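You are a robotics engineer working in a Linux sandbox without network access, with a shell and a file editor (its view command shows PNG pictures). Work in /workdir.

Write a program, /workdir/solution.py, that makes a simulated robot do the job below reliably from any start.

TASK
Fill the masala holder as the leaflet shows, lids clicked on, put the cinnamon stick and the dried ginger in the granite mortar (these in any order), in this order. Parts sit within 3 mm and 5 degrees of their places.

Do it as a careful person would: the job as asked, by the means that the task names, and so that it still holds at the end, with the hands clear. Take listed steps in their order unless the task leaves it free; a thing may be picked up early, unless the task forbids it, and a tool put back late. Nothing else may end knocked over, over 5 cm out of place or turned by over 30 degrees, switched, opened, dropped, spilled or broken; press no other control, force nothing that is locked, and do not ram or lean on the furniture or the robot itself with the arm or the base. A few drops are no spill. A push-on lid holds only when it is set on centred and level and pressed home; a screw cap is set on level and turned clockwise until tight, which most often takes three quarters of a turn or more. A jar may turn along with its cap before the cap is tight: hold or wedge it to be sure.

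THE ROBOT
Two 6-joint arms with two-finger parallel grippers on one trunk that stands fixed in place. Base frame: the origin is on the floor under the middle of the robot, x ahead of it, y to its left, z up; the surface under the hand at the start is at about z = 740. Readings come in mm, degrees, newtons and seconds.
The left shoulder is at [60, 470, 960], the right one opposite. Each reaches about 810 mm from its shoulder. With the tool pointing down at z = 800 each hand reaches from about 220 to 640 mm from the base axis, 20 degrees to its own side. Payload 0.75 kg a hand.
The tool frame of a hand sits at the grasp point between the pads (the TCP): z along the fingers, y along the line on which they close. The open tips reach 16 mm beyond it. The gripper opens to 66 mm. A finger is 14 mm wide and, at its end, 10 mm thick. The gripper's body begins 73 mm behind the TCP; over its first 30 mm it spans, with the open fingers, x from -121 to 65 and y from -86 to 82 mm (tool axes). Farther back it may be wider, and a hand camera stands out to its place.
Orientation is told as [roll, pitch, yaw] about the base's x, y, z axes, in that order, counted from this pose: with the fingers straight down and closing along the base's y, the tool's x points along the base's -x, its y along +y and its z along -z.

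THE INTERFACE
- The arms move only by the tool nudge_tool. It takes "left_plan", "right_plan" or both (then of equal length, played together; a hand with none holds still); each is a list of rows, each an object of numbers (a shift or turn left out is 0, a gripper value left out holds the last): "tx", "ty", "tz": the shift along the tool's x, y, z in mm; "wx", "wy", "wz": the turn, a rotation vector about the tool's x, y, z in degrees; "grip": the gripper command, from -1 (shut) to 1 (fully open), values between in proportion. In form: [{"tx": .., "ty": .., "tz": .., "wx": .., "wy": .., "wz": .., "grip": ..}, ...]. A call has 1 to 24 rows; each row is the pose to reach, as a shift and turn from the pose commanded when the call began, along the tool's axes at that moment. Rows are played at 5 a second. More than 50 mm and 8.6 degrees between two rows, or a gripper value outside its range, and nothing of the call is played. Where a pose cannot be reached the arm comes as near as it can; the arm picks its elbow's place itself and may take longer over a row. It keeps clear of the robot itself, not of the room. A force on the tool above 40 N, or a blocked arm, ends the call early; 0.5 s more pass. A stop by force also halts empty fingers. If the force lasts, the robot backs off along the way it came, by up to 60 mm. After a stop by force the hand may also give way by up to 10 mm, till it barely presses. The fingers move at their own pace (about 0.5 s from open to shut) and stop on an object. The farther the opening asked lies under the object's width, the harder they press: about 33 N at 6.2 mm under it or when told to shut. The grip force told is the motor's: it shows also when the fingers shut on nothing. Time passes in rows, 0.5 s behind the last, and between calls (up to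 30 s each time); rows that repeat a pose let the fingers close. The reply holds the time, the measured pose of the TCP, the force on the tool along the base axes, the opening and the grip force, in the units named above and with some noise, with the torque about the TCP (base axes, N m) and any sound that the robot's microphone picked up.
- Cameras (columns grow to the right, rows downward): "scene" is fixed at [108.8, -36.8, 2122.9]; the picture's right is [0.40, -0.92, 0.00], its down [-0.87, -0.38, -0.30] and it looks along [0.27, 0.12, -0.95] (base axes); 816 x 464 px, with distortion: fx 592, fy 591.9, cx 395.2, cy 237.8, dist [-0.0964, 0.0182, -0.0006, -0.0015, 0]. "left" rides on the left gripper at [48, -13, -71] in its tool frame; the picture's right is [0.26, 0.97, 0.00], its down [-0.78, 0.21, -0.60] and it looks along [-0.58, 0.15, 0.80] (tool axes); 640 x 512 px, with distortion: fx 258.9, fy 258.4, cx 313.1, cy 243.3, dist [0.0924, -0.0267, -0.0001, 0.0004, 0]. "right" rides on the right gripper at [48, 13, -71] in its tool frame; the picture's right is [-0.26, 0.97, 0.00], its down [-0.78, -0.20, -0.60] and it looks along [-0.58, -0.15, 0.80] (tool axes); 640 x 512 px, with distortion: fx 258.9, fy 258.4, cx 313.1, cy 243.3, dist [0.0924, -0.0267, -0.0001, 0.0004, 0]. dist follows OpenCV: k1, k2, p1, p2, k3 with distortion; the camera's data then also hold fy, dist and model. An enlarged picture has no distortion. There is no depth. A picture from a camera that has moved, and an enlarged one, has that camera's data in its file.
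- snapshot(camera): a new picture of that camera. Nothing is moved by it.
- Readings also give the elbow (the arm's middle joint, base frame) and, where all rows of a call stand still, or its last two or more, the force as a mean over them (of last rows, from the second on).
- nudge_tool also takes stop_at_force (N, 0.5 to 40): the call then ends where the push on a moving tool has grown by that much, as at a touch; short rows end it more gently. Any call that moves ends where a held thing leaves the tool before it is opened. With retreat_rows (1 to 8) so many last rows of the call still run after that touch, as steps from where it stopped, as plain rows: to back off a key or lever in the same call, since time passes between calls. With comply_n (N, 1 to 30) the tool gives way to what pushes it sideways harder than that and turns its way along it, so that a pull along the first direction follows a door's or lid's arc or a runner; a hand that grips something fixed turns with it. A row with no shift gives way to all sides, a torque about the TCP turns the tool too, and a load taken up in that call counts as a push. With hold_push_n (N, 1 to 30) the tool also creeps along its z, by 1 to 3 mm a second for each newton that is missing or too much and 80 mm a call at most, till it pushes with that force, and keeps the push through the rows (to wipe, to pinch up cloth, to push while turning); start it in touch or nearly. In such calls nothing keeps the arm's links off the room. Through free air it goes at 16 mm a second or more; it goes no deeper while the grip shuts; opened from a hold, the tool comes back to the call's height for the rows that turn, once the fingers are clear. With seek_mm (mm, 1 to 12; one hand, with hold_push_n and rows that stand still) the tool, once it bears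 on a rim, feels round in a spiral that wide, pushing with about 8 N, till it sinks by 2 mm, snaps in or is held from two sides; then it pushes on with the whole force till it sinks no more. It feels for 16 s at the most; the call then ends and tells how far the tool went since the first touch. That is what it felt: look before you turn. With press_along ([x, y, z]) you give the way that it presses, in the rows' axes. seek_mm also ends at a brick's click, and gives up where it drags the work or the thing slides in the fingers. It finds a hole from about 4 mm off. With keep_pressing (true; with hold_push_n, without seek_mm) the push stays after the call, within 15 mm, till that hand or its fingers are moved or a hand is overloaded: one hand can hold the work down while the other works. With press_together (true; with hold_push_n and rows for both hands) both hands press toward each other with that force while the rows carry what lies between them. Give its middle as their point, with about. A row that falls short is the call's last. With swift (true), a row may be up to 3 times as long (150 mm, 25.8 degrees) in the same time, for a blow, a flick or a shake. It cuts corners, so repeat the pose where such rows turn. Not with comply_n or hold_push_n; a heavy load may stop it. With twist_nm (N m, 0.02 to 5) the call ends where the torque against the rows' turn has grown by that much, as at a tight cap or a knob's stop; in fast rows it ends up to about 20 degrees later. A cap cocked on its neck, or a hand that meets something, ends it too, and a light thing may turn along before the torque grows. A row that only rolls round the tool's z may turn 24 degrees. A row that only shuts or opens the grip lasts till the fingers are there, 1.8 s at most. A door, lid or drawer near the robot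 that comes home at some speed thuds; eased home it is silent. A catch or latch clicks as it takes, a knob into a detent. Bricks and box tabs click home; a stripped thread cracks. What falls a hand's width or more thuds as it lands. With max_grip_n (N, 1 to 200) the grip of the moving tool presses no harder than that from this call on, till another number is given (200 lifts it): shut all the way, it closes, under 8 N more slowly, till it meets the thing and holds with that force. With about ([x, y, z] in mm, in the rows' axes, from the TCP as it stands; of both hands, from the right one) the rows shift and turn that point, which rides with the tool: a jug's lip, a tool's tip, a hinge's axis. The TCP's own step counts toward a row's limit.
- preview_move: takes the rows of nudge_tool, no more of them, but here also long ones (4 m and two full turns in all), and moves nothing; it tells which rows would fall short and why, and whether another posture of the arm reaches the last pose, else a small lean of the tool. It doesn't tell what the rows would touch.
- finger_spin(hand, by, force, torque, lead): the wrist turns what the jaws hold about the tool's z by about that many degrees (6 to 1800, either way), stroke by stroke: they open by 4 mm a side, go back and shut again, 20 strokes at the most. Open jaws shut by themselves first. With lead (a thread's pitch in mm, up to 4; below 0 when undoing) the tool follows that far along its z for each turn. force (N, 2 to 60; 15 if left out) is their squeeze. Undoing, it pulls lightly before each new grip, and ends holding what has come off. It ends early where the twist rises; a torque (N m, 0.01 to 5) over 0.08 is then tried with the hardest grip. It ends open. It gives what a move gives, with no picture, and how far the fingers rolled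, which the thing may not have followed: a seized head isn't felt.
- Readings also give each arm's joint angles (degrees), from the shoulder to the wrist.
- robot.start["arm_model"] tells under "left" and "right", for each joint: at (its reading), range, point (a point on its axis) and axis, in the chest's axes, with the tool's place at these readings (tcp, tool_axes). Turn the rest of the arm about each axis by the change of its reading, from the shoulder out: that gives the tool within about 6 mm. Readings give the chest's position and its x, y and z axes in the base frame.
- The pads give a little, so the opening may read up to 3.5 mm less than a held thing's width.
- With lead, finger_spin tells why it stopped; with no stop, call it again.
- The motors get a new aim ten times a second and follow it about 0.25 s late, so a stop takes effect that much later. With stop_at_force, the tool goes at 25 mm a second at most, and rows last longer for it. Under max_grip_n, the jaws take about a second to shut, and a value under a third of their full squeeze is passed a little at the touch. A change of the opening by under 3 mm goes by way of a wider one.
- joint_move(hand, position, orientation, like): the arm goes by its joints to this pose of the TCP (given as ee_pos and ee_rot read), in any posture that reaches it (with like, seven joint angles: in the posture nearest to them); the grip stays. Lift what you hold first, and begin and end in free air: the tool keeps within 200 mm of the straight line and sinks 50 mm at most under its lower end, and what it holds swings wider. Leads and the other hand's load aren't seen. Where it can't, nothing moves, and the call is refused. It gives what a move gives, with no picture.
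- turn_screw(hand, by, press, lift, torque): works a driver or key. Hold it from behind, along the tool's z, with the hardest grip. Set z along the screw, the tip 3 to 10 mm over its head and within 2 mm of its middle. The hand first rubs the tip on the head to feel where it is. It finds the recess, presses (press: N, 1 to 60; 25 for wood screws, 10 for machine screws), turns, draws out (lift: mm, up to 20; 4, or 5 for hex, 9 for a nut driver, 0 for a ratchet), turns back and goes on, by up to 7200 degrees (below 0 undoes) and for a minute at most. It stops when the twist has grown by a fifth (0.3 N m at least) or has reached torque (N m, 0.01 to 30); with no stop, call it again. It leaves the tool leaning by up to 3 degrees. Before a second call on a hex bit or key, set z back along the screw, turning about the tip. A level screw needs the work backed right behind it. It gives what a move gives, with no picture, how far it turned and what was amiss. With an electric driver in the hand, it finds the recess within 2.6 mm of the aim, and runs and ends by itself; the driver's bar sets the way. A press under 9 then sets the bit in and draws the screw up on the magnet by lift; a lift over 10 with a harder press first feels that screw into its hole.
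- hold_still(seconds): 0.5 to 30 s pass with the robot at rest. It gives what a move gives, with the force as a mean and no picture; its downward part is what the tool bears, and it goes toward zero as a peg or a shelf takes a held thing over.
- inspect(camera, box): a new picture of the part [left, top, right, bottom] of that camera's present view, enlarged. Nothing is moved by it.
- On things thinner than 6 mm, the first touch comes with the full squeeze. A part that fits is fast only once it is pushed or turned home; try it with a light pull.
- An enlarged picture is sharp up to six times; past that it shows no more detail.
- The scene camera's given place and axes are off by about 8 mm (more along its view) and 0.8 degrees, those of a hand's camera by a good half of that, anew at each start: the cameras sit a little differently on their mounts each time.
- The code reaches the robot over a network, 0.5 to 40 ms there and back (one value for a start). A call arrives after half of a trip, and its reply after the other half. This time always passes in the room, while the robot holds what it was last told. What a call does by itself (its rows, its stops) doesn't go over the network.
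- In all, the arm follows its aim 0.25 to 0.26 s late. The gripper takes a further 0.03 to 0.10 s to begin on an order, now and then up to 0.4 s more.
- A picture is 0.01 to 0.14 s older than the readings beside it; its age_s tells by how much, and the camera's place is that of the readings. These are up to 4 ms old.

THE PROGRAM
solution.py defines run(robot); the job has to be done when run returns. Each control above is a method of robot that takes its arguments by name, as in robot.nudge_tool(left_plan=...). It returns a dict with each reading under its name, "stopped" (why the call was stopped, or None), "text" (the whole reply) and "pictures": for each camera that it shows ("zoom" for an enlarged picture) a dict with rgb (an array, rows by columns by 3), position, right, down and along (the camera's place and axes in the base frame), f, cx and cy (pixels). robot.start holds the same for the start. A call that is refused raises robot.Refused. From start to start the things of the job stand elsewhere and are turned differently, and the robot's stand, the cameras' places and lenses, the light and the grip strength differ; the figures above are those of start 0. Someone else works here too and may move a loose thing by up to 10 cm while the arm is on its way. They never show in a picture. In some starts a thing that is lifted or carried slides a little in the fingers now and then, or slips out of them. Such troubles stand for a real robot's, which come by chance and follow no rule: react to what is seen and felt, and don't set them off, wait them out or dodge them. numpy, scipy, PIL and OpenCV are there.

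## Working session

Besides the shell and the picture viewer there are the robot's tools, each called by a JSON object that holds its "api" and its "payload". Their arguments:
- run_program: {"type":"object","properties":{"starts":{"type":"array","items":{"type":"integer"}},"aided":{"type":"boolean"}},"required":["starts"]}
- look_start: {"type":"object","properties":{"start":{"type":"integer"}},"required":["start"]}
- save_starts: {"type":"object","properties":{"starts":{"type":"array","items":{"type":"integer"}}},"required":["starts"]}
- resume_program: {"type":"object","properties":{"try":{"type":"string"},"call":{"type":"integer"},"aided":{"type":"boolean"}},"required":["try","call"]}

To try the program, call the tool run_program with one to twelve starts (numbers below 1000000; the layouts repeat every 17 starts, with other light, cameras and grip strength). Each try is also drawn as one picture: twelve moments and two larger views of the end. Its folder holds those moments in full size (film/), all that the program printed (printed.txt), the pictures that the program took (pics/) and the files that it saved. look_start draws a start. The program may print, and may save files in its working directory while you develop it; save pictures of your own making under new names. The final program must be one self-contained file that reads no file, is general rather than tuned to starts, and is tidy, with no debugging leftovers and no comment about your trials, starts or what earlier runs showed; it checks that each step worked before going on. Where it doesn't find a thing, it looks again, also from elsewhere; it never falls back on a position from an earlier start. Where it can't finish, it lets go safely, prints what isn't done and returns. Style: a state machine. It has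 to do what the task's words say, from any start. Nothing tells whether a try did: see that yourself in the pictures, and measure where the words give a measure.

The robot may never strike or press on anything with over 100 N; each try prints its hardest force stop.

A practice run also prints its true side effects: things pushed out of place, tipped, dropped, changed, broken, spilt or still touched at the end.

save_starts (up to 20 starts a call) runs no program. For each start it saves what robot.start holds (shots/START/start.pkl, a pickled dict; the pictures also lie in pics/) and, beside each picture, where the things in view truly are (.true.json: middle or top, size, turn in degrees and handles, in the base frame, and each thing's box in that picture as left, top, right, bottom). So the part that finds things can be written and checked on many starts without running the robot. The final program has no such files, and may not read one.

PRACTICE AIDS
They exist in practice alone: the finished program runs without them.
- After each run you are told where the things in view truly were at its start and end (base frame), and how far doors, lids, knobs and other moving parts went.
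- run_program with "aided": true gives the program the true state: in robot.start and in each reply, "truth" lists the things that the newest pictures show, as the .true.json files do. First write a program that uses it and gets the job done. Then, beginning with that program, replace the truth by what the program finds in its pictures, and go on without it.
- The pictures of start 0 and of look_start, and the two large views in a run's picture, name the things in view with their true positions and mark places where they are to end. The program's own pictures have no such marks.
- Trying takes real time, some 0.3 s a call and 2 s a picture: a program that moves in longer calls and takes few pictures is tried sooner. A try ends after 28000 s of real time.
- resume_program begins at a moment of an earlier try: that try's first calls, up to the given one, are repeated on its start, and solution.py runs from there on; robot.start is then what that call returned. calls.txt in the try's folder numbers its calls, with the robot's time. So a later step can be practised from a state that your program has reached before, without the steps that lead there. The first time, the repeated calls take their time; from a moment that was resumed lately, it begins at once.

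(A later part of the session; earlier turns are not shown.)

```bash
cd /workdir; cat src/60_job.py
```

```text
# ---------------------------------------------------------------- the job

MOST_SETBACKS, MOST_MOVES = 8, 90
FEELING = [np.zeros(3)] * 2 + [radius * rot_z(angle + radius)[:, 0]
                               for radius in (1.3, 2.6, 4.0) for angle in np.arange(6) * np.pi / 3]


class Setback(Exception):
    """A step did not work out; the job looks afresh and goes on from what it sees."""


class Job:
    """The state machine: each state is a method that returns the next one.

    wake - survey - calibrate - survey, and then for each thing
    choose - approach - grasp - carry - aim - insert - press - release - check - survey.
    A step that fails leads by way of recover to a new survey.
    """

    def __init__(self, robot):
        self.robot = robot
        self.arms = [Arm(robot, hand) for hand in SIDES]
        self.world = World()
        self.boxes = zoom_boxes(Picture.of(robot.start["pictures"]["scene"]))
        self.done, self.checked, self.searched_for = [], set(), set()
        self.move = self.held = self.away = self.calibrated_on = None
        self.setbacks = self.moves = self.tries = 0

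    def run(self):
        state = self.wake
        while state:
            note('%6.1f' % max(arm.reply['time_s'] for arm in self.arms), state.__name__)  #DEV
            keep(what='state', name=state.__name__, wall=_time.time(), cpu=_time.process_time(), time=max(arm.reply['time_s'] for arm in self.arms))  #DEV
            try:
                state = state()
            except Exception as trouble:
                note('SETBACK', repr(trouble), '' if isinstance(trouble, (Setback, Stopped)) else _traceback.format_exc())  #DEV
                print("Setback:", trouble)
                self.setbacks += 1
                state = self.recover if self.setbacks < MOST_SETBACKS else self.give_up
                if self.setbacks > MOST_SETBACKS + 2:
                    break
        for seat in SEATS:
            if seat not in self.done:
                print("Not done:", seat.title)

    # What is known

    def planner(self):
        return Planner(self.arms, self.world, self.done)

    def sight(self, arm):
        return Sight(arm, self.world.things + self.planner().placed, self.held)

    def missing(self):
        """The names of which more things are still needed than are seen lying about."""
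        names = [seat.name for seat in self.planner().left]
        return {name for name in names if names.count(name) > len(self.world.named(name))}

    def holding(self):
        return self.held is not None and self.move.arm.opening > 4

    def tool_over(self, height):
        """The tool's pose that has the held thing this high over the place where it is to end."""
        return shifted(self.move.end, UP * height) @ inverse(self.held.pose)

    def height_over(self):
        return (self.move.arm.tool @ self.held.pose)[2, 3] - self.move.end[2, 3]

    def least_height(self, gap):
        """The height over its place down to which the held thing can go with the fingers this far off the ground."""
        fingers = apply(self.tool_over(0), finger_points(self.move.arm.opening))
        return max((self.world.surface(fingers) + gap - fingers[:, 2]).max(), -2)

    # Ways of the arms; only one at a time is away from its resting place

    def travel(self, arm, goal, **options):
        if self.away not in (None, arm):
            self.park()
        self.away = arm
        arm.run_along(route(arm, goal, self.planner().terrain(), self.held), 36 if self.held is None else 24, **options)

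    def park(self):
        if self.away is not None:
            self.travel(self.away, self.away.model.tool(self.away.resting(90 * DEG)))
            self.away = None

    # States that find things out

    def wake(self):
        for arm in self.arms:
            arm.jump(pose((330, 380 * arm.side, 1030), aimed(0, 0)))
            arm.sweep(arm.resting(40 * DEG), opening=WIDE_OPEN)
            arm.sweep(arm.resting(90 * DEG))
        return self.survey

    def survey(self):
        """See from above where everything is, and whether all that was put in place is there."""
        self.park()
        tiles = [Picture.of(self.robot.inspect(camera="scene", box=box)["pictures"]["zoom"]) for box in self.boxes]
        snap_count(len(tiles))  #DEV
        if not self.world.take_in(stitch(tiles)):
            raise Setback("the holder is not in sight")
        self.done = self.world.update(self.done, self.checked)
        if set(self.done) - self.checked:
            self.setbacks = 0
        self.checked = set(self.done)
        note('   ', snap_count(0), 'holder', self.world.holder[:2, 3], '%.1f' % (yaw_of(self.world.holder) / DEG), ' '.join('%s(%.0f,%.0f,%.0f/%.0f)' % (t.name[:3] + '!' * t.fallen, *t.pose[:3, 3], lean_of(t.pose) / DEG) for t in self.world.things))  #DEV
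        if self.calibrated_on is not None:
            if np.abs(as_step(inverse(self.calibrated_on) @ self.world.holder) / spread(2, 0.7)).max() > 1:
                for arm in self.arms:
                    arm.model.forget()
            self.calibrated_on = None
        return self.choose if all(arm.model.views for arm in self.arms) else self.calibrate

    def calibrate(self):
        """Learn each arm's errors from pictures of the holder."""
        self.moves += 1
        if self.moves > MOST_MOVES:
            return self.finish
        holder = self.calibrated_on = self.world.holder
        for arm in self.arms:
            model, worst = arm.model, 0
            for goal in itertools.islice(viewpoints(arm, self.planner().terrain()), 0 if model.views else 12):
                self.travel(arm, goal)
                sight = self.sight(arm)
                fit = sight.holder(holder, *((spread(15, 3), 21, 2) if model.views else (spread(25, 5), 50, 6)))
                fit = sight.holder(fit.pose, spread(15, 3))
                if fit.support > 0.5 and fit.count > 100:
                    model.views.append((arm.joints, holder @ inverse(fit.pose) @ sight.picture.camera))
                    arm.teak = teak_tone(sight.picture, fit.pose)
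                    worst = model.solve()
                if len(model.views) == 7 or worst > 7:
                    break
            note('   ', arm.hand, len(model.views), 'worst %.1f' % worst, 'offsets', model.numbers[:6] / DEG, 'base', model.numbers[12:15], 'mount', model.numbers[15:18])  #DEV
            if len(model.views) < 4 or worst > 7:
                model.forget()
                raise Setback(f"the {arm.hand} hand's pictures of the holder do not agree")
        return self.survey

    def search(self):
        """Look with the hands' cameras for what the scene camera does not show."""
        self.searched_for |= self.missing()
        for arm in self.arms:
            for goal in overviews(arm, self.planner().terrain()):
                if self.missing():
                    self.travel(arm, goal)
                    self.world.add_from(stitch([arm.picture()]), arm.teak, self.done)
                    snap_count()  #DEV
        return self.choose

    def choose(self):
        planner = self.planner()
        self.moves, self.tries = self.moves + 1, 0
        if not planner.due or self.moves > MOST_MOVES:
            return self.finish
        if self.missing() - self.searched_for:
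            return self.search
        pull = planner.pull()
        self.move = planner.room_for(pull) or pull if pull else planner.next_move()
        if self.move is None:
            self.searched_for = set()
            raise Setback(f"no way is seen to get the {planner.due[0].title}")
        if self.move is pull:
            return self.draw_holder
        note('   ', self.move.thing.name, self.move.arm.hand, 'to', self.move.seat and self.move.seat.title, 'tilt %.0f effort %.1f' % (np.arcsin(-self.move.grasp[2, 0]) / DEG, self.move.effort))  #DEV
        return self.approach

    # States that handle things

    def draw_holder(self):
        """Draw the holder a little nearer with the shut fingers."""
        pull = self.move
        arm = pull.arm
        self.travel(arm, shifted(pull.start, 70 * UP), opening=0)
        start = self.holder_seen(arm, self.sight(arm))[0] @ inverse(self.world.holder) @ pull.start
        arm.glide(shifted(start, 20 * UP))
        arm.glide(start, 6, free=False)
        if arm.tool[2, 3] > start[2, 3] + 6:
            raise Setback("the fingers missed the hollow")
        way = (pull.end - pull.start)[:3, 3]
        arm.glide(shifted(start, way + 3 * unit(way) - 3 * UP), 6, free=False)
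        note('    pulled', arm.tool[:3, 3] - start[:3, 3], way, pull.holder[:2, 3], yaw_of(pull.holder) / DEG)  #DEV
        arm.glide(shifted(arm.tool, -8 * unit(way)), 6, free=False)
        arm.glide(shifted(arm.tool, 60 * UP), free=False)
        self.world.holder = pull.holder
        return self.survey

    def holder_seen(self, arm, sight):
        """Where the hand's camera sees the holder, and in which sight; if need be it looks again from higher up."""
        for reach in (6, 18):
            if reach > 6:
                arm.glide(shifted(arm.tool, 45 * UP))
                sight = self.sight(arm)
            fit = sight.holder(self.world.holder, spread((reach / 2, reach / 2, 2), (0.25, 0.25, reach / 6)), reach, 2)
            note('    holder', as_step(inverse(self.world.holder) @ fit.pose) / spread(1, 1), 'support %.2f %d' % (fit.support, fit.count))  #DEV
            if fit.support > 0.6 and fit.count > 18:
                return fit.pose, sight
        raise Setback("the holder is not where it was")

    def locate(self, reach):
        """Take the pose of the thing that is to be picked up from a picture of the hand's camera, if it is in it."""
        move = self.move
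        thing, kind = move.thing, move.thing.kind
        on_holder = within(self.world.holder, HOLDER_SIZE, move.start[:3, 3], -15)
        askew = on_holder or kind.round and len(self.world.leanings(move.start)) > 1
        sigma = spread((5, 5, 5 if on_holder else 2 if kind.round else 1),
                       (*[6 if askew else 0.3] * 2, 0.01 if kind.round else 4))
        fit = self.sight(move.arm).thing(thing, move.start, sigma, reach)
        note('    found', fit.pose[:3, 3] - move.start[:3, 3], 'lean %.1f (%.1f) yaw %.1f support %.2f %.2f %d' % (lean_of(fit.pose) / DEG, lean_of(move.start) / DEG, wrap(yaw_of(fit.pose) - yaw_of(move.start)) / DEG, fit.support, fit.weakest, fit.count))  #DEV
        found = fit.support > max(0.85 * kind.least_support, 0.4) and fit.weakest > 0.2
        if found:
            thing.pose = move.start = fit.pose
        return found

    def approach(self):
        """Go over the thing and find it there; if it is not found, look once more from farther back."""
        move = self.move
        arm, thing, planned = move.arm, move.thing, move.start
        goal = move.start @ move.grasp
        hover = shifted(goal, UP * max(BOARD_TOP + 88 - goal[2, 3], 45))
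        self.travel(arm, hover, opening=GRIPS[thing.kind_name].opening)
        if not self.locate(9):
            arm.glide(shifted(hover, 35 * UP - rot_z(bearing_of(arm, goal[:3, 3])) @ (25, 0, 0)))
            if not self.locate(18):
                self.world.things.remove(thing)
                self.world.not_there.append(thing)
                raise Setback(f"the {thing.title} is not where it was")
            self.travel(arm, shifted(move.start @ move.grasp, UP * (hover - goal)[2, 3]))
        out_of_reach = joint_room(arm.model.rough_joints(move.start @ move.grasp)) < -0.3 * DEG
        rethink = apart(planned, move.start) > 9 or move.effort > 25 and not thing.measured
        thing.measured = True
        return self.choose if out_of_reach or rethink else self.grasp

    def grasp(self):
        move = self.move
        arm, thing, grip = move.arm, move.thing, GRIPS[move.thing.kind_name]
        goal, pad = move.start @ move.grasp, 8 * UP
        arm.glide(shifted(goal, UP * (thing.kind.size[2] - grip.tips + 8)))
        if not self.locate(0) and not self.locate(4.5):
            raise Setback(f"the {thing.title} is no longer in sight")
        goal = move.start @ move.grasp
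        arm.trim(pad, apply(goal, pad), 2.5, 2)
        arm.glide(goal, 10, free=False)
        arm.trim(pad, apply(goal, pad), 1.5, 3)
        if arm.tool[2, 3] > goal[2, 3] + 2.5:
            arm.sink(arm.tool[2, 3] - goal[2, 3])
        note('    at', (inverse(goal) @ arm.tool)[:3, 3], 'dz %.1f' % (arm.tool[2, 3] - goal[2, 3]), 'q2 %.1f q5 %.1f' % tuple(arm.joints[[1, 4]] / DEG))  #DEV
        if arm.tool[2, 3] > goal[2, 3] + 6:
            raise Setback(f"the fingers do not get down beside the {thing.title}")
        where = inverse(arm.tool) @ thing.pose
        where[1, 3] -= apply(where, move.grip_point)[1]
        arm.relax()
        arm.grip(0)
        note('    width', arm.opening, arm.reply[arm.hand + '_finger_force'])  #DEV
        if not -7 < arm.opening - grip.width < 5:
            raise Setback(f"the {thing.title} is not between the fingers")
        self.held, arm.load = replace(thing, pose=where), thing.kind.mass
        self.world.things.remove(thing)
        return self.carry

    def carry(self):
        move = self.move
        self.travel(move.arm, self.tool_over(28 + (move.seat.depth if move.seat else 0)))
        return self.aim

    def aim(self):
        """See how the thing sits in the fingers, and where exactly it has to go."""
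        move = self.move
        arm, seat = move.arm, move.seat
        if not self.holding():
            raise Setback(f"the {self.held.title} has slipped out")
        planned = self.tool_over(0)
        sight = self.sight(arm)
        fit = sight.in_hand(move.grip_point)
        note('    in hand', as_step(inverse(self.held.pose) @ fit.pose) / spread(1, 1), 'support %.2f %d' % (fit.support, fit.count), 'width', arm.opening)  #DEV
        if fit.support > 0.4:
            self.held.pose = fit.pose
        elif fit.visible > 50 and seat and seat.depth:
            raise Setback(f"the {self.held.title} is not seen in the fingers")
        if np.abs(as_step(inverse(planned) @ self.tool_over(0)) / spread(8, 7)).max() > 1 and self.tries < 3:
            return self.adapt
        if seat is None:
            return self.set_down
        holder, sight = self.holder_seen(arm, sight)
        move.end = holder @ inverse(move.holder) @ move.end
        move.holder = holder
        if seat.name == "lid":
            tin = min((thing for thing in sight.things if thing.kind_name == "tin"), key=lambda thing: apart(thing.pose, move.end))
            below = move.end @ flat(0, 0, -41.5)
            fit = sight.thing(tin, below, spread((1.5, 1.5, 1), (0.3, 0.3, 0.01)))
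            note('    tin', fit.pose[:3, 3] - below[:3, 3], 'support %.2f %d' % (fit.support, fit.count))  #DEV
            if fit.support > 0.3:
                move.end = shifted(move.end, (fit.pose - below)[:3, 3] * [1, 1, 0])
        return self.insert if seat.depth else self.set_down

    def adapt(self):
        """The thing has shifted in the fingers: find a way to set it down as it is held now, if need be elsewhere."""
        move, held, planner = self.move, self.held, self.planner()
        self.tries += 1
        spins = SPINS if held.kind.round else UNTURNED
        way = move.seat and planner.landing(move.arm, held, [move.holder @ move.seat.pose], move.seat.spins)
        if not way:
            spots = [move.end] * (move.seat is None) + planner.free_spots(held)
            move.seat, way = None, planner.landing(move.arm, held, spots, spins + TIPPED * held.kind.round)
        if way:
            move.end = way.where
        else:
            where = move.start @ move.grasp @ held.pose
            lowest = apply(where, held.kind.corners())[:, 2].min()
            move.end = shifted(where, UP * (self.world.surface(where[:3, 3]) - lowest))
        note('    adapt', move.seat and move.seat.title, way and way.effort, move.end[:3, 3])  #DEV
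        return self.carry

    def set_down(self):
        least = max(self.least_height(-1), -1)
        self.move.arm.glide(self.tool_over(least), 8, free=False)
        if self.height_over() > least + 3.5 and self.move.seat is None:
            self.move.arm.sink(min(self.height_over() - least, 6))
        note('    down', (self.move.arm.tool @ self.held.pose - self.move.end)[:3, 3], self.move.arm.reply[self.move.arm.hand + '_wrist_force'])  #DEV
        return self.release

    def insert(self):
        """Lower the thing into its seat; where it meets the rim, feel about for the way in."""
        move = self.move
        arm, depth, least = move.arm, move.seat.depth, self.least_height(2)
        foot, target = self.held.pose[:3, 3], move.end[:3, 3]
        def miss(): return (apply(arm.tool, foot) - target).round(1), round(lean_of(arm.tool @ self.held.pose) / DEG, 1), arm.reply[arm.hand + '_wrist_force'], arm.sounds  #DEV
        arm.sounds.clear()
        arm.glide(self.tool_over(depth + 6), 6)
        arm.trim(foot, target)
        note('    trimmed', *miss())  #DEV
        arm.sink(self.height_over() - max(depth - 7, least))
        note('    entered', *miss())  #DEV
        for offset in FEELING:
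            if self.height_over() < max(depth - 3.5, least + 3.5):
                if self.height_over() > least + 2:
                    arm.glide(self.tool_over(least), 6, free=False)
                note('    down', *miss())  #DEV
                break
            arm.trim(foot, target + offset, 0.4, 2)
            note('    feel', offset[:2], *miss())  #DEV
        if self.height_over() < max(depth / 2 + 1, least + 4):
            return self.press if move.seat.name == "lid" else self.release
        self.tries += 1
        if self.tries > 2:
            raise Setback(f"the {self.held.title} does not go in")
        arm.relax()
        arm.glide(self.tool_over(depth + 28), 8, free=False)
        return self.aim

    def press(self):
        """Press the held lid down till it clicks, but not so hard that the fingers slide off it."""
        arm = self.move.arm
        for _ in range(7):
            if arm.clicked or self.height_over() < -4.5:
                break
            arm.push(3)
            note('    press', (arm.tool @ self.held.pose - self.move.end)[:3, 3], arm.reply[arm.hand + '_wrist_force'], arm.sounds)  #DEV
        return self.release

    def release(self):
        move = self.move
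        arm = move.arm
        move.thing = Thing(self.held.name, arm.tool @ self.held.pose, self.held.fallen)
        self.world.things.append(move.thing)
        self.held, arm.load, self.tries = None, 0.0, 0
        arm.relax()
        arm.grip(arm.opening + 10)
        arm.glide(shifted(arm.tool, 45 * UP), free=False)
        return self.check if move.seat else self.survey

    def check(self):
        """See from close by whether the thing sits in its place."""
        move = self.move
        arm, thing, seat = move.arm, move.thing, move.seat
        if seat.depth:
            sight = self.sight(arm)
            holder = sight.holder(move.holder, spread((3, 3, 2), (0.25, 0.25, 1)), 6, 2)
            fit = sight.thing(thing, move.end, spread(4, (4, 4, 0.01 if thing.kind.round else 4)), 3)
            off = inverse(holder.pose @ seat.pose) @ fit.pose
            note('    check', off[:3, 3], 'lean %.1f yaw %.1f' % (lean_of(off) / DEG, yaw_of(off) / DEG), 'support %.2f %d holder %.2f %d' % (fit.support, fit.count, holder.support, holder.count), arm.sounds)  #DEV
            seen = fit.support > thing.kind.least_support and holder.support > 0.5
            amiss = seen and (np.linalg.norm(off[:2, 3]) > 4.5 or off[2, 3] > 5.5 or lean_of(off) > 7 * DEG)
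            thing.pose = self.world.holder @ seat.pose @ off if seen else thing.pose
            if seat.name == "lid" and not arm.clicked:
                return self.choose if amiss or self.tries else self.press_from_above
            if amiss and seat.name != "lid":
                return self.choose
            if seen:
                self.checked.add(seat)
                self.setbacks = 0
        self.world.things.remove(thing)
        self.done.append(seat)
        return self.survey

    def press_from_above(self):
        """Press a lid that lies on its tin home with the shut fingertips."""
        move = self.move
        arm = move.arm
        self.tries += 1
        rotation = arm.tool[:3, :3]
        tip = np.array([4.0 * np.sign(-rotation[2, 0]), 0, 16])
        goal = pose(apply(move.end, 15 * UP) - rotation @ tip, rotation)
        arm.glide(shifted(goal, 12 * UP), 8, opening=0)
        arm.trim(tip, move.end[:3, 3], 1.5)
        arm.glide(shifted(goal, -UP), 5, free=False)
        for _ in range(8):
            if not arm.clicked:
                arm.push(4)
                note('    push', (arm.tool - goal)[:3, 3], arm.reply[arm.hand + '_wrist_force'], arm.sounds)  #DEV
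        arm.relax()
        arm.glide(shifted(goal, 30 * UP), free=False)
        arm.grip(WIDE_OPEN)
        return self.check

    # States that end a step or the job

    def recover(self):
        """Take a thing that is still held back to where it came from; else let go and rise."""
        arm = self.away
        if arm is None:
            return self.survey
        arm.relax()
        holding = self.holding()
        if not holding:
            self.held, arm.load = None, 0.0
            arm.grip(min(arm.opening + 12, WIDE_OPEN))
        arm.glide(shifted(arm.tool, UP * np.clip(850 - arm.tool[2, 3], 15, 30 if holding else 70)), free=False)
        arm.resync()
        if holding:
            self.move.end, self.move.seat, self.tries = self.move.start, None, 0
            return self.carry
        return self.survey

    def give_up(self):
        """Lower what is still held until it touches, let go and rise."""
        arm = self.away
        if self.holding():
            corners = apply(arm.tool @ self.held.pose, self.held.kind.corners())
            with contextlib.suppress(Stopped):
                arm.glide(shifted(arm.tool, UP * (self.world.surface(corners) - corners[:, 2]).max()), 5, stop_at_force=12)
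        if arm is not None:
            self.held, arm.load = None, 0.0
            arm.grip(min(arm.opening + 12, WIDE_OPEN))
            arm.glide(shifted(arm.tool, 60 * UP), free=False)
        return self.finish

    def finish(self):
        self.park()


def run(robot):
    Job(robot).run()
```

```bash
cd /workdir; cat src/40_arm.py src/45_sight.py
```

```text
# ---------------------------------------------------------------- the arms

SIDES = {"left": 1, "right": -1}
UPPER_ARM, FOREARM, HAND = np.array([59.5, 0, 300]), 300.0, 199.75
LOWEST_JOINTS = np.array([-170, -95, 17, -150, 12, -165]) * DEG
HIGHEST_JOINTS = np.array([170, 69.7, 170, 150, 122, 165]) * DEG
STIFFNESS = np.array([3.4, 3.4, 3.4, 1.3, 1.3, 1.3]) / DEG


def shoulder(hand):
    return np.array([60.0, 470.0 * SIDES[hand], 960.0])


def chain(hand, joints):
    """The tool's pose, the six joint axes and a point on each of them."""
    base = rot_z(joints[0])
    elbow = shoulder(hand) + base @ rot_y(joints[1]) @ UPPER_ARM
    forearm = base @ rot_y(joints[1] + joints[2])
    wrist = elbow + FOREARM * forearm[:, 2]
    rolled = forearm @ rot_z(joints[3])
    rotation = rolled @ rot_y(joints[4]) @ rot_z(joints[5])
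    axes = np.array([UP, base[:, 1], base[:, 1], forearm[:, 2], rolled[:, 1], rotation[:, 2]])
    points = np.array([shoulder(hand), shoulder(hand), elbow, wrist, wrist, wrist])
    return pose(wrist + HAND * rotation[:, 2], rotation), axes, points


def forward(hand, joints):
    return chain(hand, joints)[0]


def backward(hand, tool):
    """The joint angles for a tool pose, or for each of a stack; the arm comes out stretched where that is too far."""
    x, y, z = (tool[..., :3, 3] - HAND * tool[..., :3, 2] - shoulder(hand)).T
    upper, offset = np.linalg.norm(UPPER_ARM), np.arctan2(UPPER_ARM[0], UPPER_ARM[2])
    bend = np.arccos(np.clip((x * x + y * y + z * z - upper ** 2 - FOREARM ** 2) / (2 * upper * FOREARM), -1, 1))
    lean = np.arctan2(np.hypot(x, y), z) - np.arctan2(FOREARM * np.sin(bend), upper + FOREARM * np.cos(bend))
    heading = np.arctan2(y, x)
    ahead, aside, upward = np.moveaxis(tool[..., :3, :3], (-2, -1), (0, 1))
    ahead, aside = np.cos(heading) * ahead + np.sin(heading) * aside, np.cos(heading) * aside - np.sin(heading) * ahead
    cos, sin = np.cos(lean + bend), np.sin(lean + bend)
    across, along = cos * ahead - sin * upward, sin * ahead + cos * upward
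    return np.array([heading, lean - offset, bend + offset, np.arctan2(aside[2], across[2]),
                     np.arccos(np.clip(along[2], -1, 1)), np.arctan2(along[1], -along[0])]).T


def joint_room(joints):
    return np.minimum(joints - LOWEST_JOINTS, HIGHEST_JOINTS - joints).min(-1)


def torques(hand, joints, force, own_weight=True):
    """What the arm's weight and a force (N) on the tool do to each joint, in N m."""
    tool, axes, points = chain(hand, joints)
    loads = [(tool[:3, 3], np.asarray(force, float), 6)]
    if own_weight:
        loads += [(points[1:3].mean(0), -12.8 * UP, 2), (points[2:4].mean(0), -9.8 * UP, 3),
                  (apply(tool, (-10, 0, -120)), -8.8 * UP, 6)]
    return sum((np.cross(place - points, pull) * axes).sum(1) * (np.arange(6) < count) for place, pull, count in loads) / 1000


def aimed(azimuth, tilt, roll=0.0):
    """The tool's rotation with the fingers tilted from straight down toward an azimuth."""
    return rot_z(azimuth) @ rot_y(np.pi - tilt) @ rot_z(roll)


class Calibration:
    """Where the hand and its camera truly are at given joint readings.

    The numbers: six joint offsets, the joints' give under load, a shift of the base and the camera's seat.
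    """

    EXPECTED = np.r_[np.zeros(6), np.array([0, 0.05, 0.05, 0.5, 0.5, 0]) * DEG, np.zeros(9)]
    SPREAD = np.r_[np.full(6, 2 * DEG), np.array([1e-4, 0.05, 0.05, 0.3, 0.3, 1e-4]) * DEG, (15, 15, 2), spread(6, 0.45)]

    def __init__(self, hand, mount):
        self.hand, self.given_mount = hand, mount
        self.numbers, self.views = self.EXPECTED, []

    def forget(self):
        self.numbers, self.views = self.EXPECTED, []

    @property
    def mount(self):
        return self.given_mount @ step(np.r_[self.given_mount[:3, :3].T @ self.numbers[15:18], self.numbers[18:]])

    def errors(self, joints, load):
        return self.numbers[:6] + self.numbers[6:12] * torques(self.hand, joints, -9.81 * load * UP)

    def tool(self, joints, load=0.0):
        return shifted(forward(self.hand, joints + self.errors(joints, load)), self.numbers[12:15])

    def joints(self, tool, load=0.0):
        true = backward(self.hand, shifted(tool, -self.numbers[12:15]))
        return true - self.errors(true - self.errors(true, load), load)

    def rough_joints(self, tool):
        return backward(self.hand, shifted(tool, -self.numbers[12:15])) - self.numbers[:6]

    def misses(self, numbers):
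        self.numbers = numbers
        parts = [(numbers - self.EXPECTED) / self.SPREAD]
        parts += [as_step(inverse(self.tool(joints)) @ camera @ inverse(self.mount)) / spread(0.5, 0.15)
                  for joints, camera in self.views]
        return np.concatenate(parts)

    def solve(self):
        numbers = self.numbers
        for _ in range(3):
            misses = self.misses(numbers)
            slopes = np.array([self.misses(numbers + 1e-3 * nudge) - misses for nudge in np.diag(self.SPREAD)]).T / 1e-3
            numbers = numbers - self.SPREAD * np.linalg.lstsq(slopes, misses, rcond=None)[0]
        return np.abs(self.misses(numbers)[len(numbers):]).max()


class Stopped(Exception):
    """A move ended early."""


def eased(count):
    """Fractions of a way that starts and ends gently."""
    even = np.arange(1, count + 1) / count
    return 0.3 * even + 0.7 * even ** 2 * (3 - 2 * even)


class Arm:
    """One arm. It is commanded joint by joint, so that each joint's friction can be allowed for."""

    def __init__(self, robot, hand):
        self.robot, self.hand, self.side = robot, hand, SIDES[hand]
        self.load, self.sounds, self.teak, self.in_step = 0.0, [], None, False
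        self.learned = np.zeros((2, 6))
        self.take(robot.start)
        self.commanded = self.reading
        self.model = Calibration(hand, inverse(self.reading) @ Picture.of(robot.start["pictures"][hand]).camera)

    def take(self, reply):
        self.reply = reply
        swing = Rotation.from_euler("xyz", reply[self.hand + "_ee_rot"], degrees=True).as_matrix()
        self.reading = pose(reply[self.hand + "_ee_pos"], swing @ rot_y(np.pi))
        self.joints = backward(self.hand, self.reading)
        self.opening = reply[self.hand + "_gripper_width"]
        self.sounds += re.findall("snap|click|pop", str(reply.get("heard")))

    @property
    def clicked(self):
        """Whether the last that was heard of a lid is that it went on."""
        return bool(self.sounds) and self.sounds[-1] != "pop"

    @property
    def tool(self):
        return self.model.tool(self.joints, self.load)

    @property
    def command(self):
        return backward(self.hand, self.commanded)

    def picture(self):
        picture = Picture.of(self.robot.snapshot(camera=self.hand)["pictures"][self.hand])
        self.reading = picture.camera @ inverse(self.model.given_mount)
        self.joints = backward(self.hand, self.reading)
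        picture.camera = self.tool @ self.model.mount
        return picture

    def lag(self, joints, direction):
        """By how much the command must lead these joint angles, moving in this direction (-1..1 for each)."""
        load = -9.81 * self.load * UP
        weight, sag = torques(self.hand, joints, load)[1], torques(self.hand, joints, load, own_weight=False) / STIFFNESS
        rising = np.array([0.15, 0.1 - 0.05 * weight, -0.2, 0.1, 0, 0.1]) * DEG + self.learned[1]
        falling = np.array([-0.15, -0.9 - 0.2 * weight, -0.8, -0.1, -0.15, -0.1]) * DEG + self.learned[0]
        return falling + (rising - falling) * (direction + 1) / 2 - sag

    def play(self, commands, opening=None, **options):
        """Play joint commands, one a row."""
        poses, last = [], self.commanded
        for joints in commands:
            goal = forward(self.hand, joints)
            gap = as_step(inverse(last) @ goal)
            count = int(max(np.linalg.norm(gap[:3]) / 49, np.linalg.norm(gap[3:]) / (8.4 * DEG))) + 1
            poses += [between(last, goal, (index + 1) / count) for index in range(count)]
            last = goal
        for first in range(0, len(poses), 24):
            part = poses[first:first + 24]
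            steps = [as_step(inverse(self.commanded) @ goal) / spread(1, 1) for goal in part]
            rows = [dict(zip(("tx", "ty", "tz", "wx", "wy", "wz"), map(float, six))) for six in steps]
            if opening is not None:
                rows[0]["grip"] = float(np.clip(opening / 33 - 1, -1, 1))
            self.take(self.robot.nudge_tool(**{self.hand + "_plan": rows}, **options))
            self.commanded = part[-1]
            trace(self, part, opening)  #DEV
            if self.reply["stopped"]:
                note('    STOP', self.reply['text'][:300].replace('\n', ' | '))  #DEV
                self.commanded, self.in_step = self.reading, False
                raise Stopped(self.reply["stopped"])

    def follow(self, path, free=True, **options):
        """Run through these joint angles, leading each joint by its lag. A move through free air teaches the lag."""
        commands, last, direction = [], self.joints, np.zeros(6)
        for joints in path:
            moving = np.abs(joints - last) > 0.08 * DEG
            if direction[1] < 0 and moving[1] and joints[1] > last[1]:
                commands += commands[-1:]
            direction = np.where(moving, np.sign(joints - last), direction)
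            commands.append(joints + self.lag(joints, direction))
            last = np.where(moving, joints, last)
        self.play(commands, **options)
        keep(what='miss', hand=self.hand, free=free, load=self.load, direction=direction, miss=path[-1] - self.joints, dz=(self.tool - self.model.tool(path[-1], self.load))[:3, 3], joints=self.joints, time=self.reply['time_s'])  #DEV
        if free:
            miss = np.clip(path[-1] - self.joints, -0.5 * DEG, 0.5 * DEG) * [0.3, 0.3, 0.15, 0, 0, 0]
            self.learned += miss * [direction < 0, direction > 0]

    def paced(self, poses, speed):
        """Joint angles, one set a row, for a gentle run through these tool poses at about speed (mm a row)."""
        joints = np.array([self.model.joints(where, self.load) for where in poses])
        joints[:, 2] = np.maximum(joints[:, 2], 17 * DEG)
        shifts = np.linalg.norm(np.diff([where[:3, 3] for where in poses], axis=0), axis=1)
        swings = np.abs(np.diff(joints, axis=0)).max(1) / (0.18 * DEG)
        rows = np.r_[0, np.cumsum(np.maximum(shifts, swings) / speed + 1e-6)]
        times = rows[-1] * eased(int(rows[-1] * 1.3) + 2)
        return list(np.array([np.interp(times, rows, angles) for angles in joints.T]).T)

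    def run_along(self, legs, speed, **options):
        self.follow([joints for poses in legs for joints in self.paced(poses, speed)], **options)

    def glide(self, goal, speed=14, **options):
        """Move the tool along a straight line."""
        self.run_along([[between(self.tool, goal, part) for part in np.linspace(0, 1, 8)]], speed, **options)

    def trim(self, point, target, tolerance=0.5, tries=5):
        """Bring a point of the tool over a target with the wrist alone, the other joints being too coarse for that."""
        for index in range(tries + 1):
            miss = (target - apply(self.tool, point))[:2]
            if np.linalg.norm(miss) < tolerance or index == tries:
                return np.linalg.norm(miss)
            tool, axes, points = chain(self.hand, self.joints)
            slopes = np.cross(axes, apply(tool, point) - points)[3:5, :2].T
            change = np.linalg.solve(slopes.T @ slopes + 30 ** 2 * np.eye(2), slopes.T @ miss)
            self.play([self.command + np.r_[0, 0, 0, np.clip(change, -1.5 * DEG, 1.5 * DEG), 0]])

    def sink(self, depth):
        """Go down by a few mm from where the tool is, keeping whatever the wrist has been trimmed by."""
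        lower = self.model.joints(shifted(self.tool, -UP * depth), self.load)
        change, command = lower - self.joints, self.command
        command[1] = (self.joints + self.lag(self.joints, 1 if change[1] > -0.1 * DEG else -1))[1]
        self.play([command + part * change for part in eased(2 + int(depth / 4))])

    def push(self, newtons):
        """Press down harder by this much."""
        self.play([self.command + torques(self.hand, self.joints, -newtons * UP, own_weight=False) / STIFFNESS])

    def relax(self):
        """Stop pressing on whatever the tool touches."""
        self.play([self.joints + self.lag(self.joints, 0)] * 2)

    def grip(self, opening):
        self.play([self.command] * 2, opening)

    def sweep(self, goal, **options):
        """Go straight to these joint angles."""
        count = int(np.abs(goal - self.joints).max() / (5 * DEG)) + 3
        self.follow([self.joints + part * (goal - self.joints) for part in eased(count)], **options)

    def jump(self, goal):
        """Go to a pose that is given in full, so that the commanded pose is a known one again."""
        angles = Rotation.from_matrix(goal[:3, :3] @ rot_y(np.pi)).as_euler("xyz", degrees=True)
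        self.take(self.robot.joint_move(hand=self.hand, position=goal[:3, 3].tolist(), orientation=angles.tolist(),
                                        like=list(self.reply[self.hand + "_joint angles"])))
        self.commanded, self.in_step = goal, True

    def resync(self):
        if not self.in_step:
            self.jump(shifted(self.reading, 15 * UP))

    def resting(self, heading):
        """Joint angles with the hand high and near the shoulder, turned inward by a heading."""
        return np.array([-heading * self.side, -10 * DEG, 95 * DEG, 0, 90 * DEG, 0])


# ---------------------------------------------------------------- what a hand's camera sees


class Sight:
    """One picture from a hand's camera, in which the holder and the things can be located."""

    def __init__(self, arm, things, held=None):
        self.picture = arm.picture()
        self.tool, self.opening = arm.tool, arm.opening
        self.things = [thing for thing in things if apart(thing.pose, self.tool) < 260]
        self.held = held
        keep(what='sight', picture=(self.picture.focal, self.picture.centre, self.picture.camera, self.picture.distortion), tool=self.tool, opening=self.opening, hand=arm.hand, joints=arm.joints, things=[(t.name, t.pose.copy()) for t in self.things], held=held and (held.name, held.pose.copy()), number=snap_count())  #DEV

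    def solids(self, without=None):
        solids = [(thing.kind.shape, thing.pose) for thing in self.things if thing is not without]
        if self.held is not None and self.held is not without:
            solids.append((self.held.kind.shape, self.tool @ self.held.pose))
        return solids + [(Fingers(self.opening), self.tool)]

    def holder(self, guess, sigma, reach=0, swing=0):
        """Fit the holder; with a reach (mm) and a swing (degrees) it is first searched for that widely."""
        eye = self.picture.camera[:3, 3]
        near = HOLDER_OUTLINE.moved(guess)
        near = near[np.linalg.norm(near.points - eye, axis=1) < 6 * (eye[2] - HOLDER_TOP)]
        visible = unhidden(near, eye, self.solids()).moved(inverse(guess))
        frame = pose(guess[:3, 3])
        if not reach:
            return fit_outline(self.picture, visible.moved, guess, frame, sigma)
        shifts = np.arange(-reach, reach + 1, 3 + reach // 30)
        ranges = [shifts, shifts, np.linspace(-0.4, 0.4, 1 + 2 * (reach // 15)) * reach * (reach >= 15), [0], [0],
                  np.arange(-swing, swing + 0.1, 2) * DEG]
        return search_outline(self.picture, visible.moved, guess, frame, sigma, ranges, 4, 4)

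    def thing(self, thing, guess, sigma, reach=0):
        """Fit a thing that lies about; with a reach (mm) it is first searched for that widely."""
        picture = self.picture.halved() if thing.kind.close_up else self.picture
        outline_at = outliner(thing.kind.near, picture, self.solids(thing))
        frame = pose(apply(guess, UP * thing.kind.pivot))
        if not reach:
            return fit_outline(picture, outline_at, guess, frame, sigma)
        shifts = np.arange(-reach, reach + 0.1, 1.5)
        turns = [np.arange(-1, 2) * min(each, 7 * DEG) if each > 2 * DEG else [0] for each in sigma[3:]]
        return search_outline(picture, outline_at, guess, frame, sigma, [shifts, shifts, [0], *turns], 3)

    def in_hand(self, point):
        """Fit the held thing, which can slide between the pads and turn about the held point; in the tool's frame."""
        picture = self.picture.halved()
        outline_at = outliner(self.held.kind.near, picture, self.solids(self.held)[-1:])
        frame, guess = self.tool @ pose(apply(self.held.pose, point)), self.tool @ self.held.pose
        best = fit_outline(picture, outline_at, guess, frame, spread((1.5, 0.8, 1.5), (1.2, 2.5, 1)), reaches=(4, 3, 2, 2))
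        for reach, swing in ((7.5, 12), (24, 68)):
            shifts, sigma = np.arange(-reach, reach + 0.1, 1.5), spread((reach / 2, 1, reach / 2), (1.5, 0.6 * swing, 1))
            ranges = [shifts, [0], shifts, [0], np.arange(-swing, swing + 1, 4) * DEG, [0]]
            fit = search_outline(picture, outline_at, guess, frame, sigma, ranges)
            if fit.count > 40 and fit.support > 0.6 and fit.strength * fit.visible > 1.25 * best.strength * best.visible:
                note('      wider', reach, '%.2f %d from %.2f %d' % (fit.support, fit.count, best.support, best.count))  #DEV
                best = fit
        best.pose = inverse(self.tool) @ best.pose
        return best


def overviews(arm, terrain):
    """Tool poses from which the hand's camera looks down on the arm's side of the work area."""
    for x, y in ((330, 400), (520, 400), (520, 130), (330, 130)):
        position = np.array([x, y * arm.side, 930.0])
        tool = pose(position, aimed(bearing_of(arm, position), -15 * DEG))
        if strain(arm, tool) < np.inf and terrain.hand_clearance(tool, finger_points(WIDE_OPEN)) > 30:
            yield tool


def viewpoints(arm, terrain):
    """Tool poses from which the hand's camera sees the holder; each differs most from those before it."""
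    holder, poses = terrain.world.holder[:3, 3], []
    toward = unit((holder - shoulder(arm.hand)) * [1, 1, 0])
    bearing = np.arctan2(toward[1], toward[0])
    for azimuth, tilt, roll, distance in itertools.product((-40, 0, 40), (-5, 10, 25), (-75, -35, 0, 35, 75), (175, 230, 290)):
        camera = pose(rotation=aimed(bearing + azimuth * DEG, tilt * DEG, roll * DEG)) @ arm.model.mount
        camera[:3, 3] = holder - 35 * toward - distance * camera[:3, 2]
        tool = camera @ inverse(arm.model.mount)
        if camera[2, 2] < -0.55 and strain(arm, tool) < 2.5 and terrain.hand_clearance(tool, finger_points(WIDE_OPEN)) > 45:
            poses.append(tool)
    poses.sort(key=lambda tool: strain(arm, tool))
    joints = np.array([arm.model.rough_joints(tool) for tool in poses])
    gaps = np.full(len(poses), np.inf)
    for _ in poses:
        index = gaps.argmax()
        yield poses[index]
        gaps = np.minimum(gaps, np.linalg.norm((joints - joints[index]) * [2, 1.5, 1, 1, 1, 0.7], axis=1))
```

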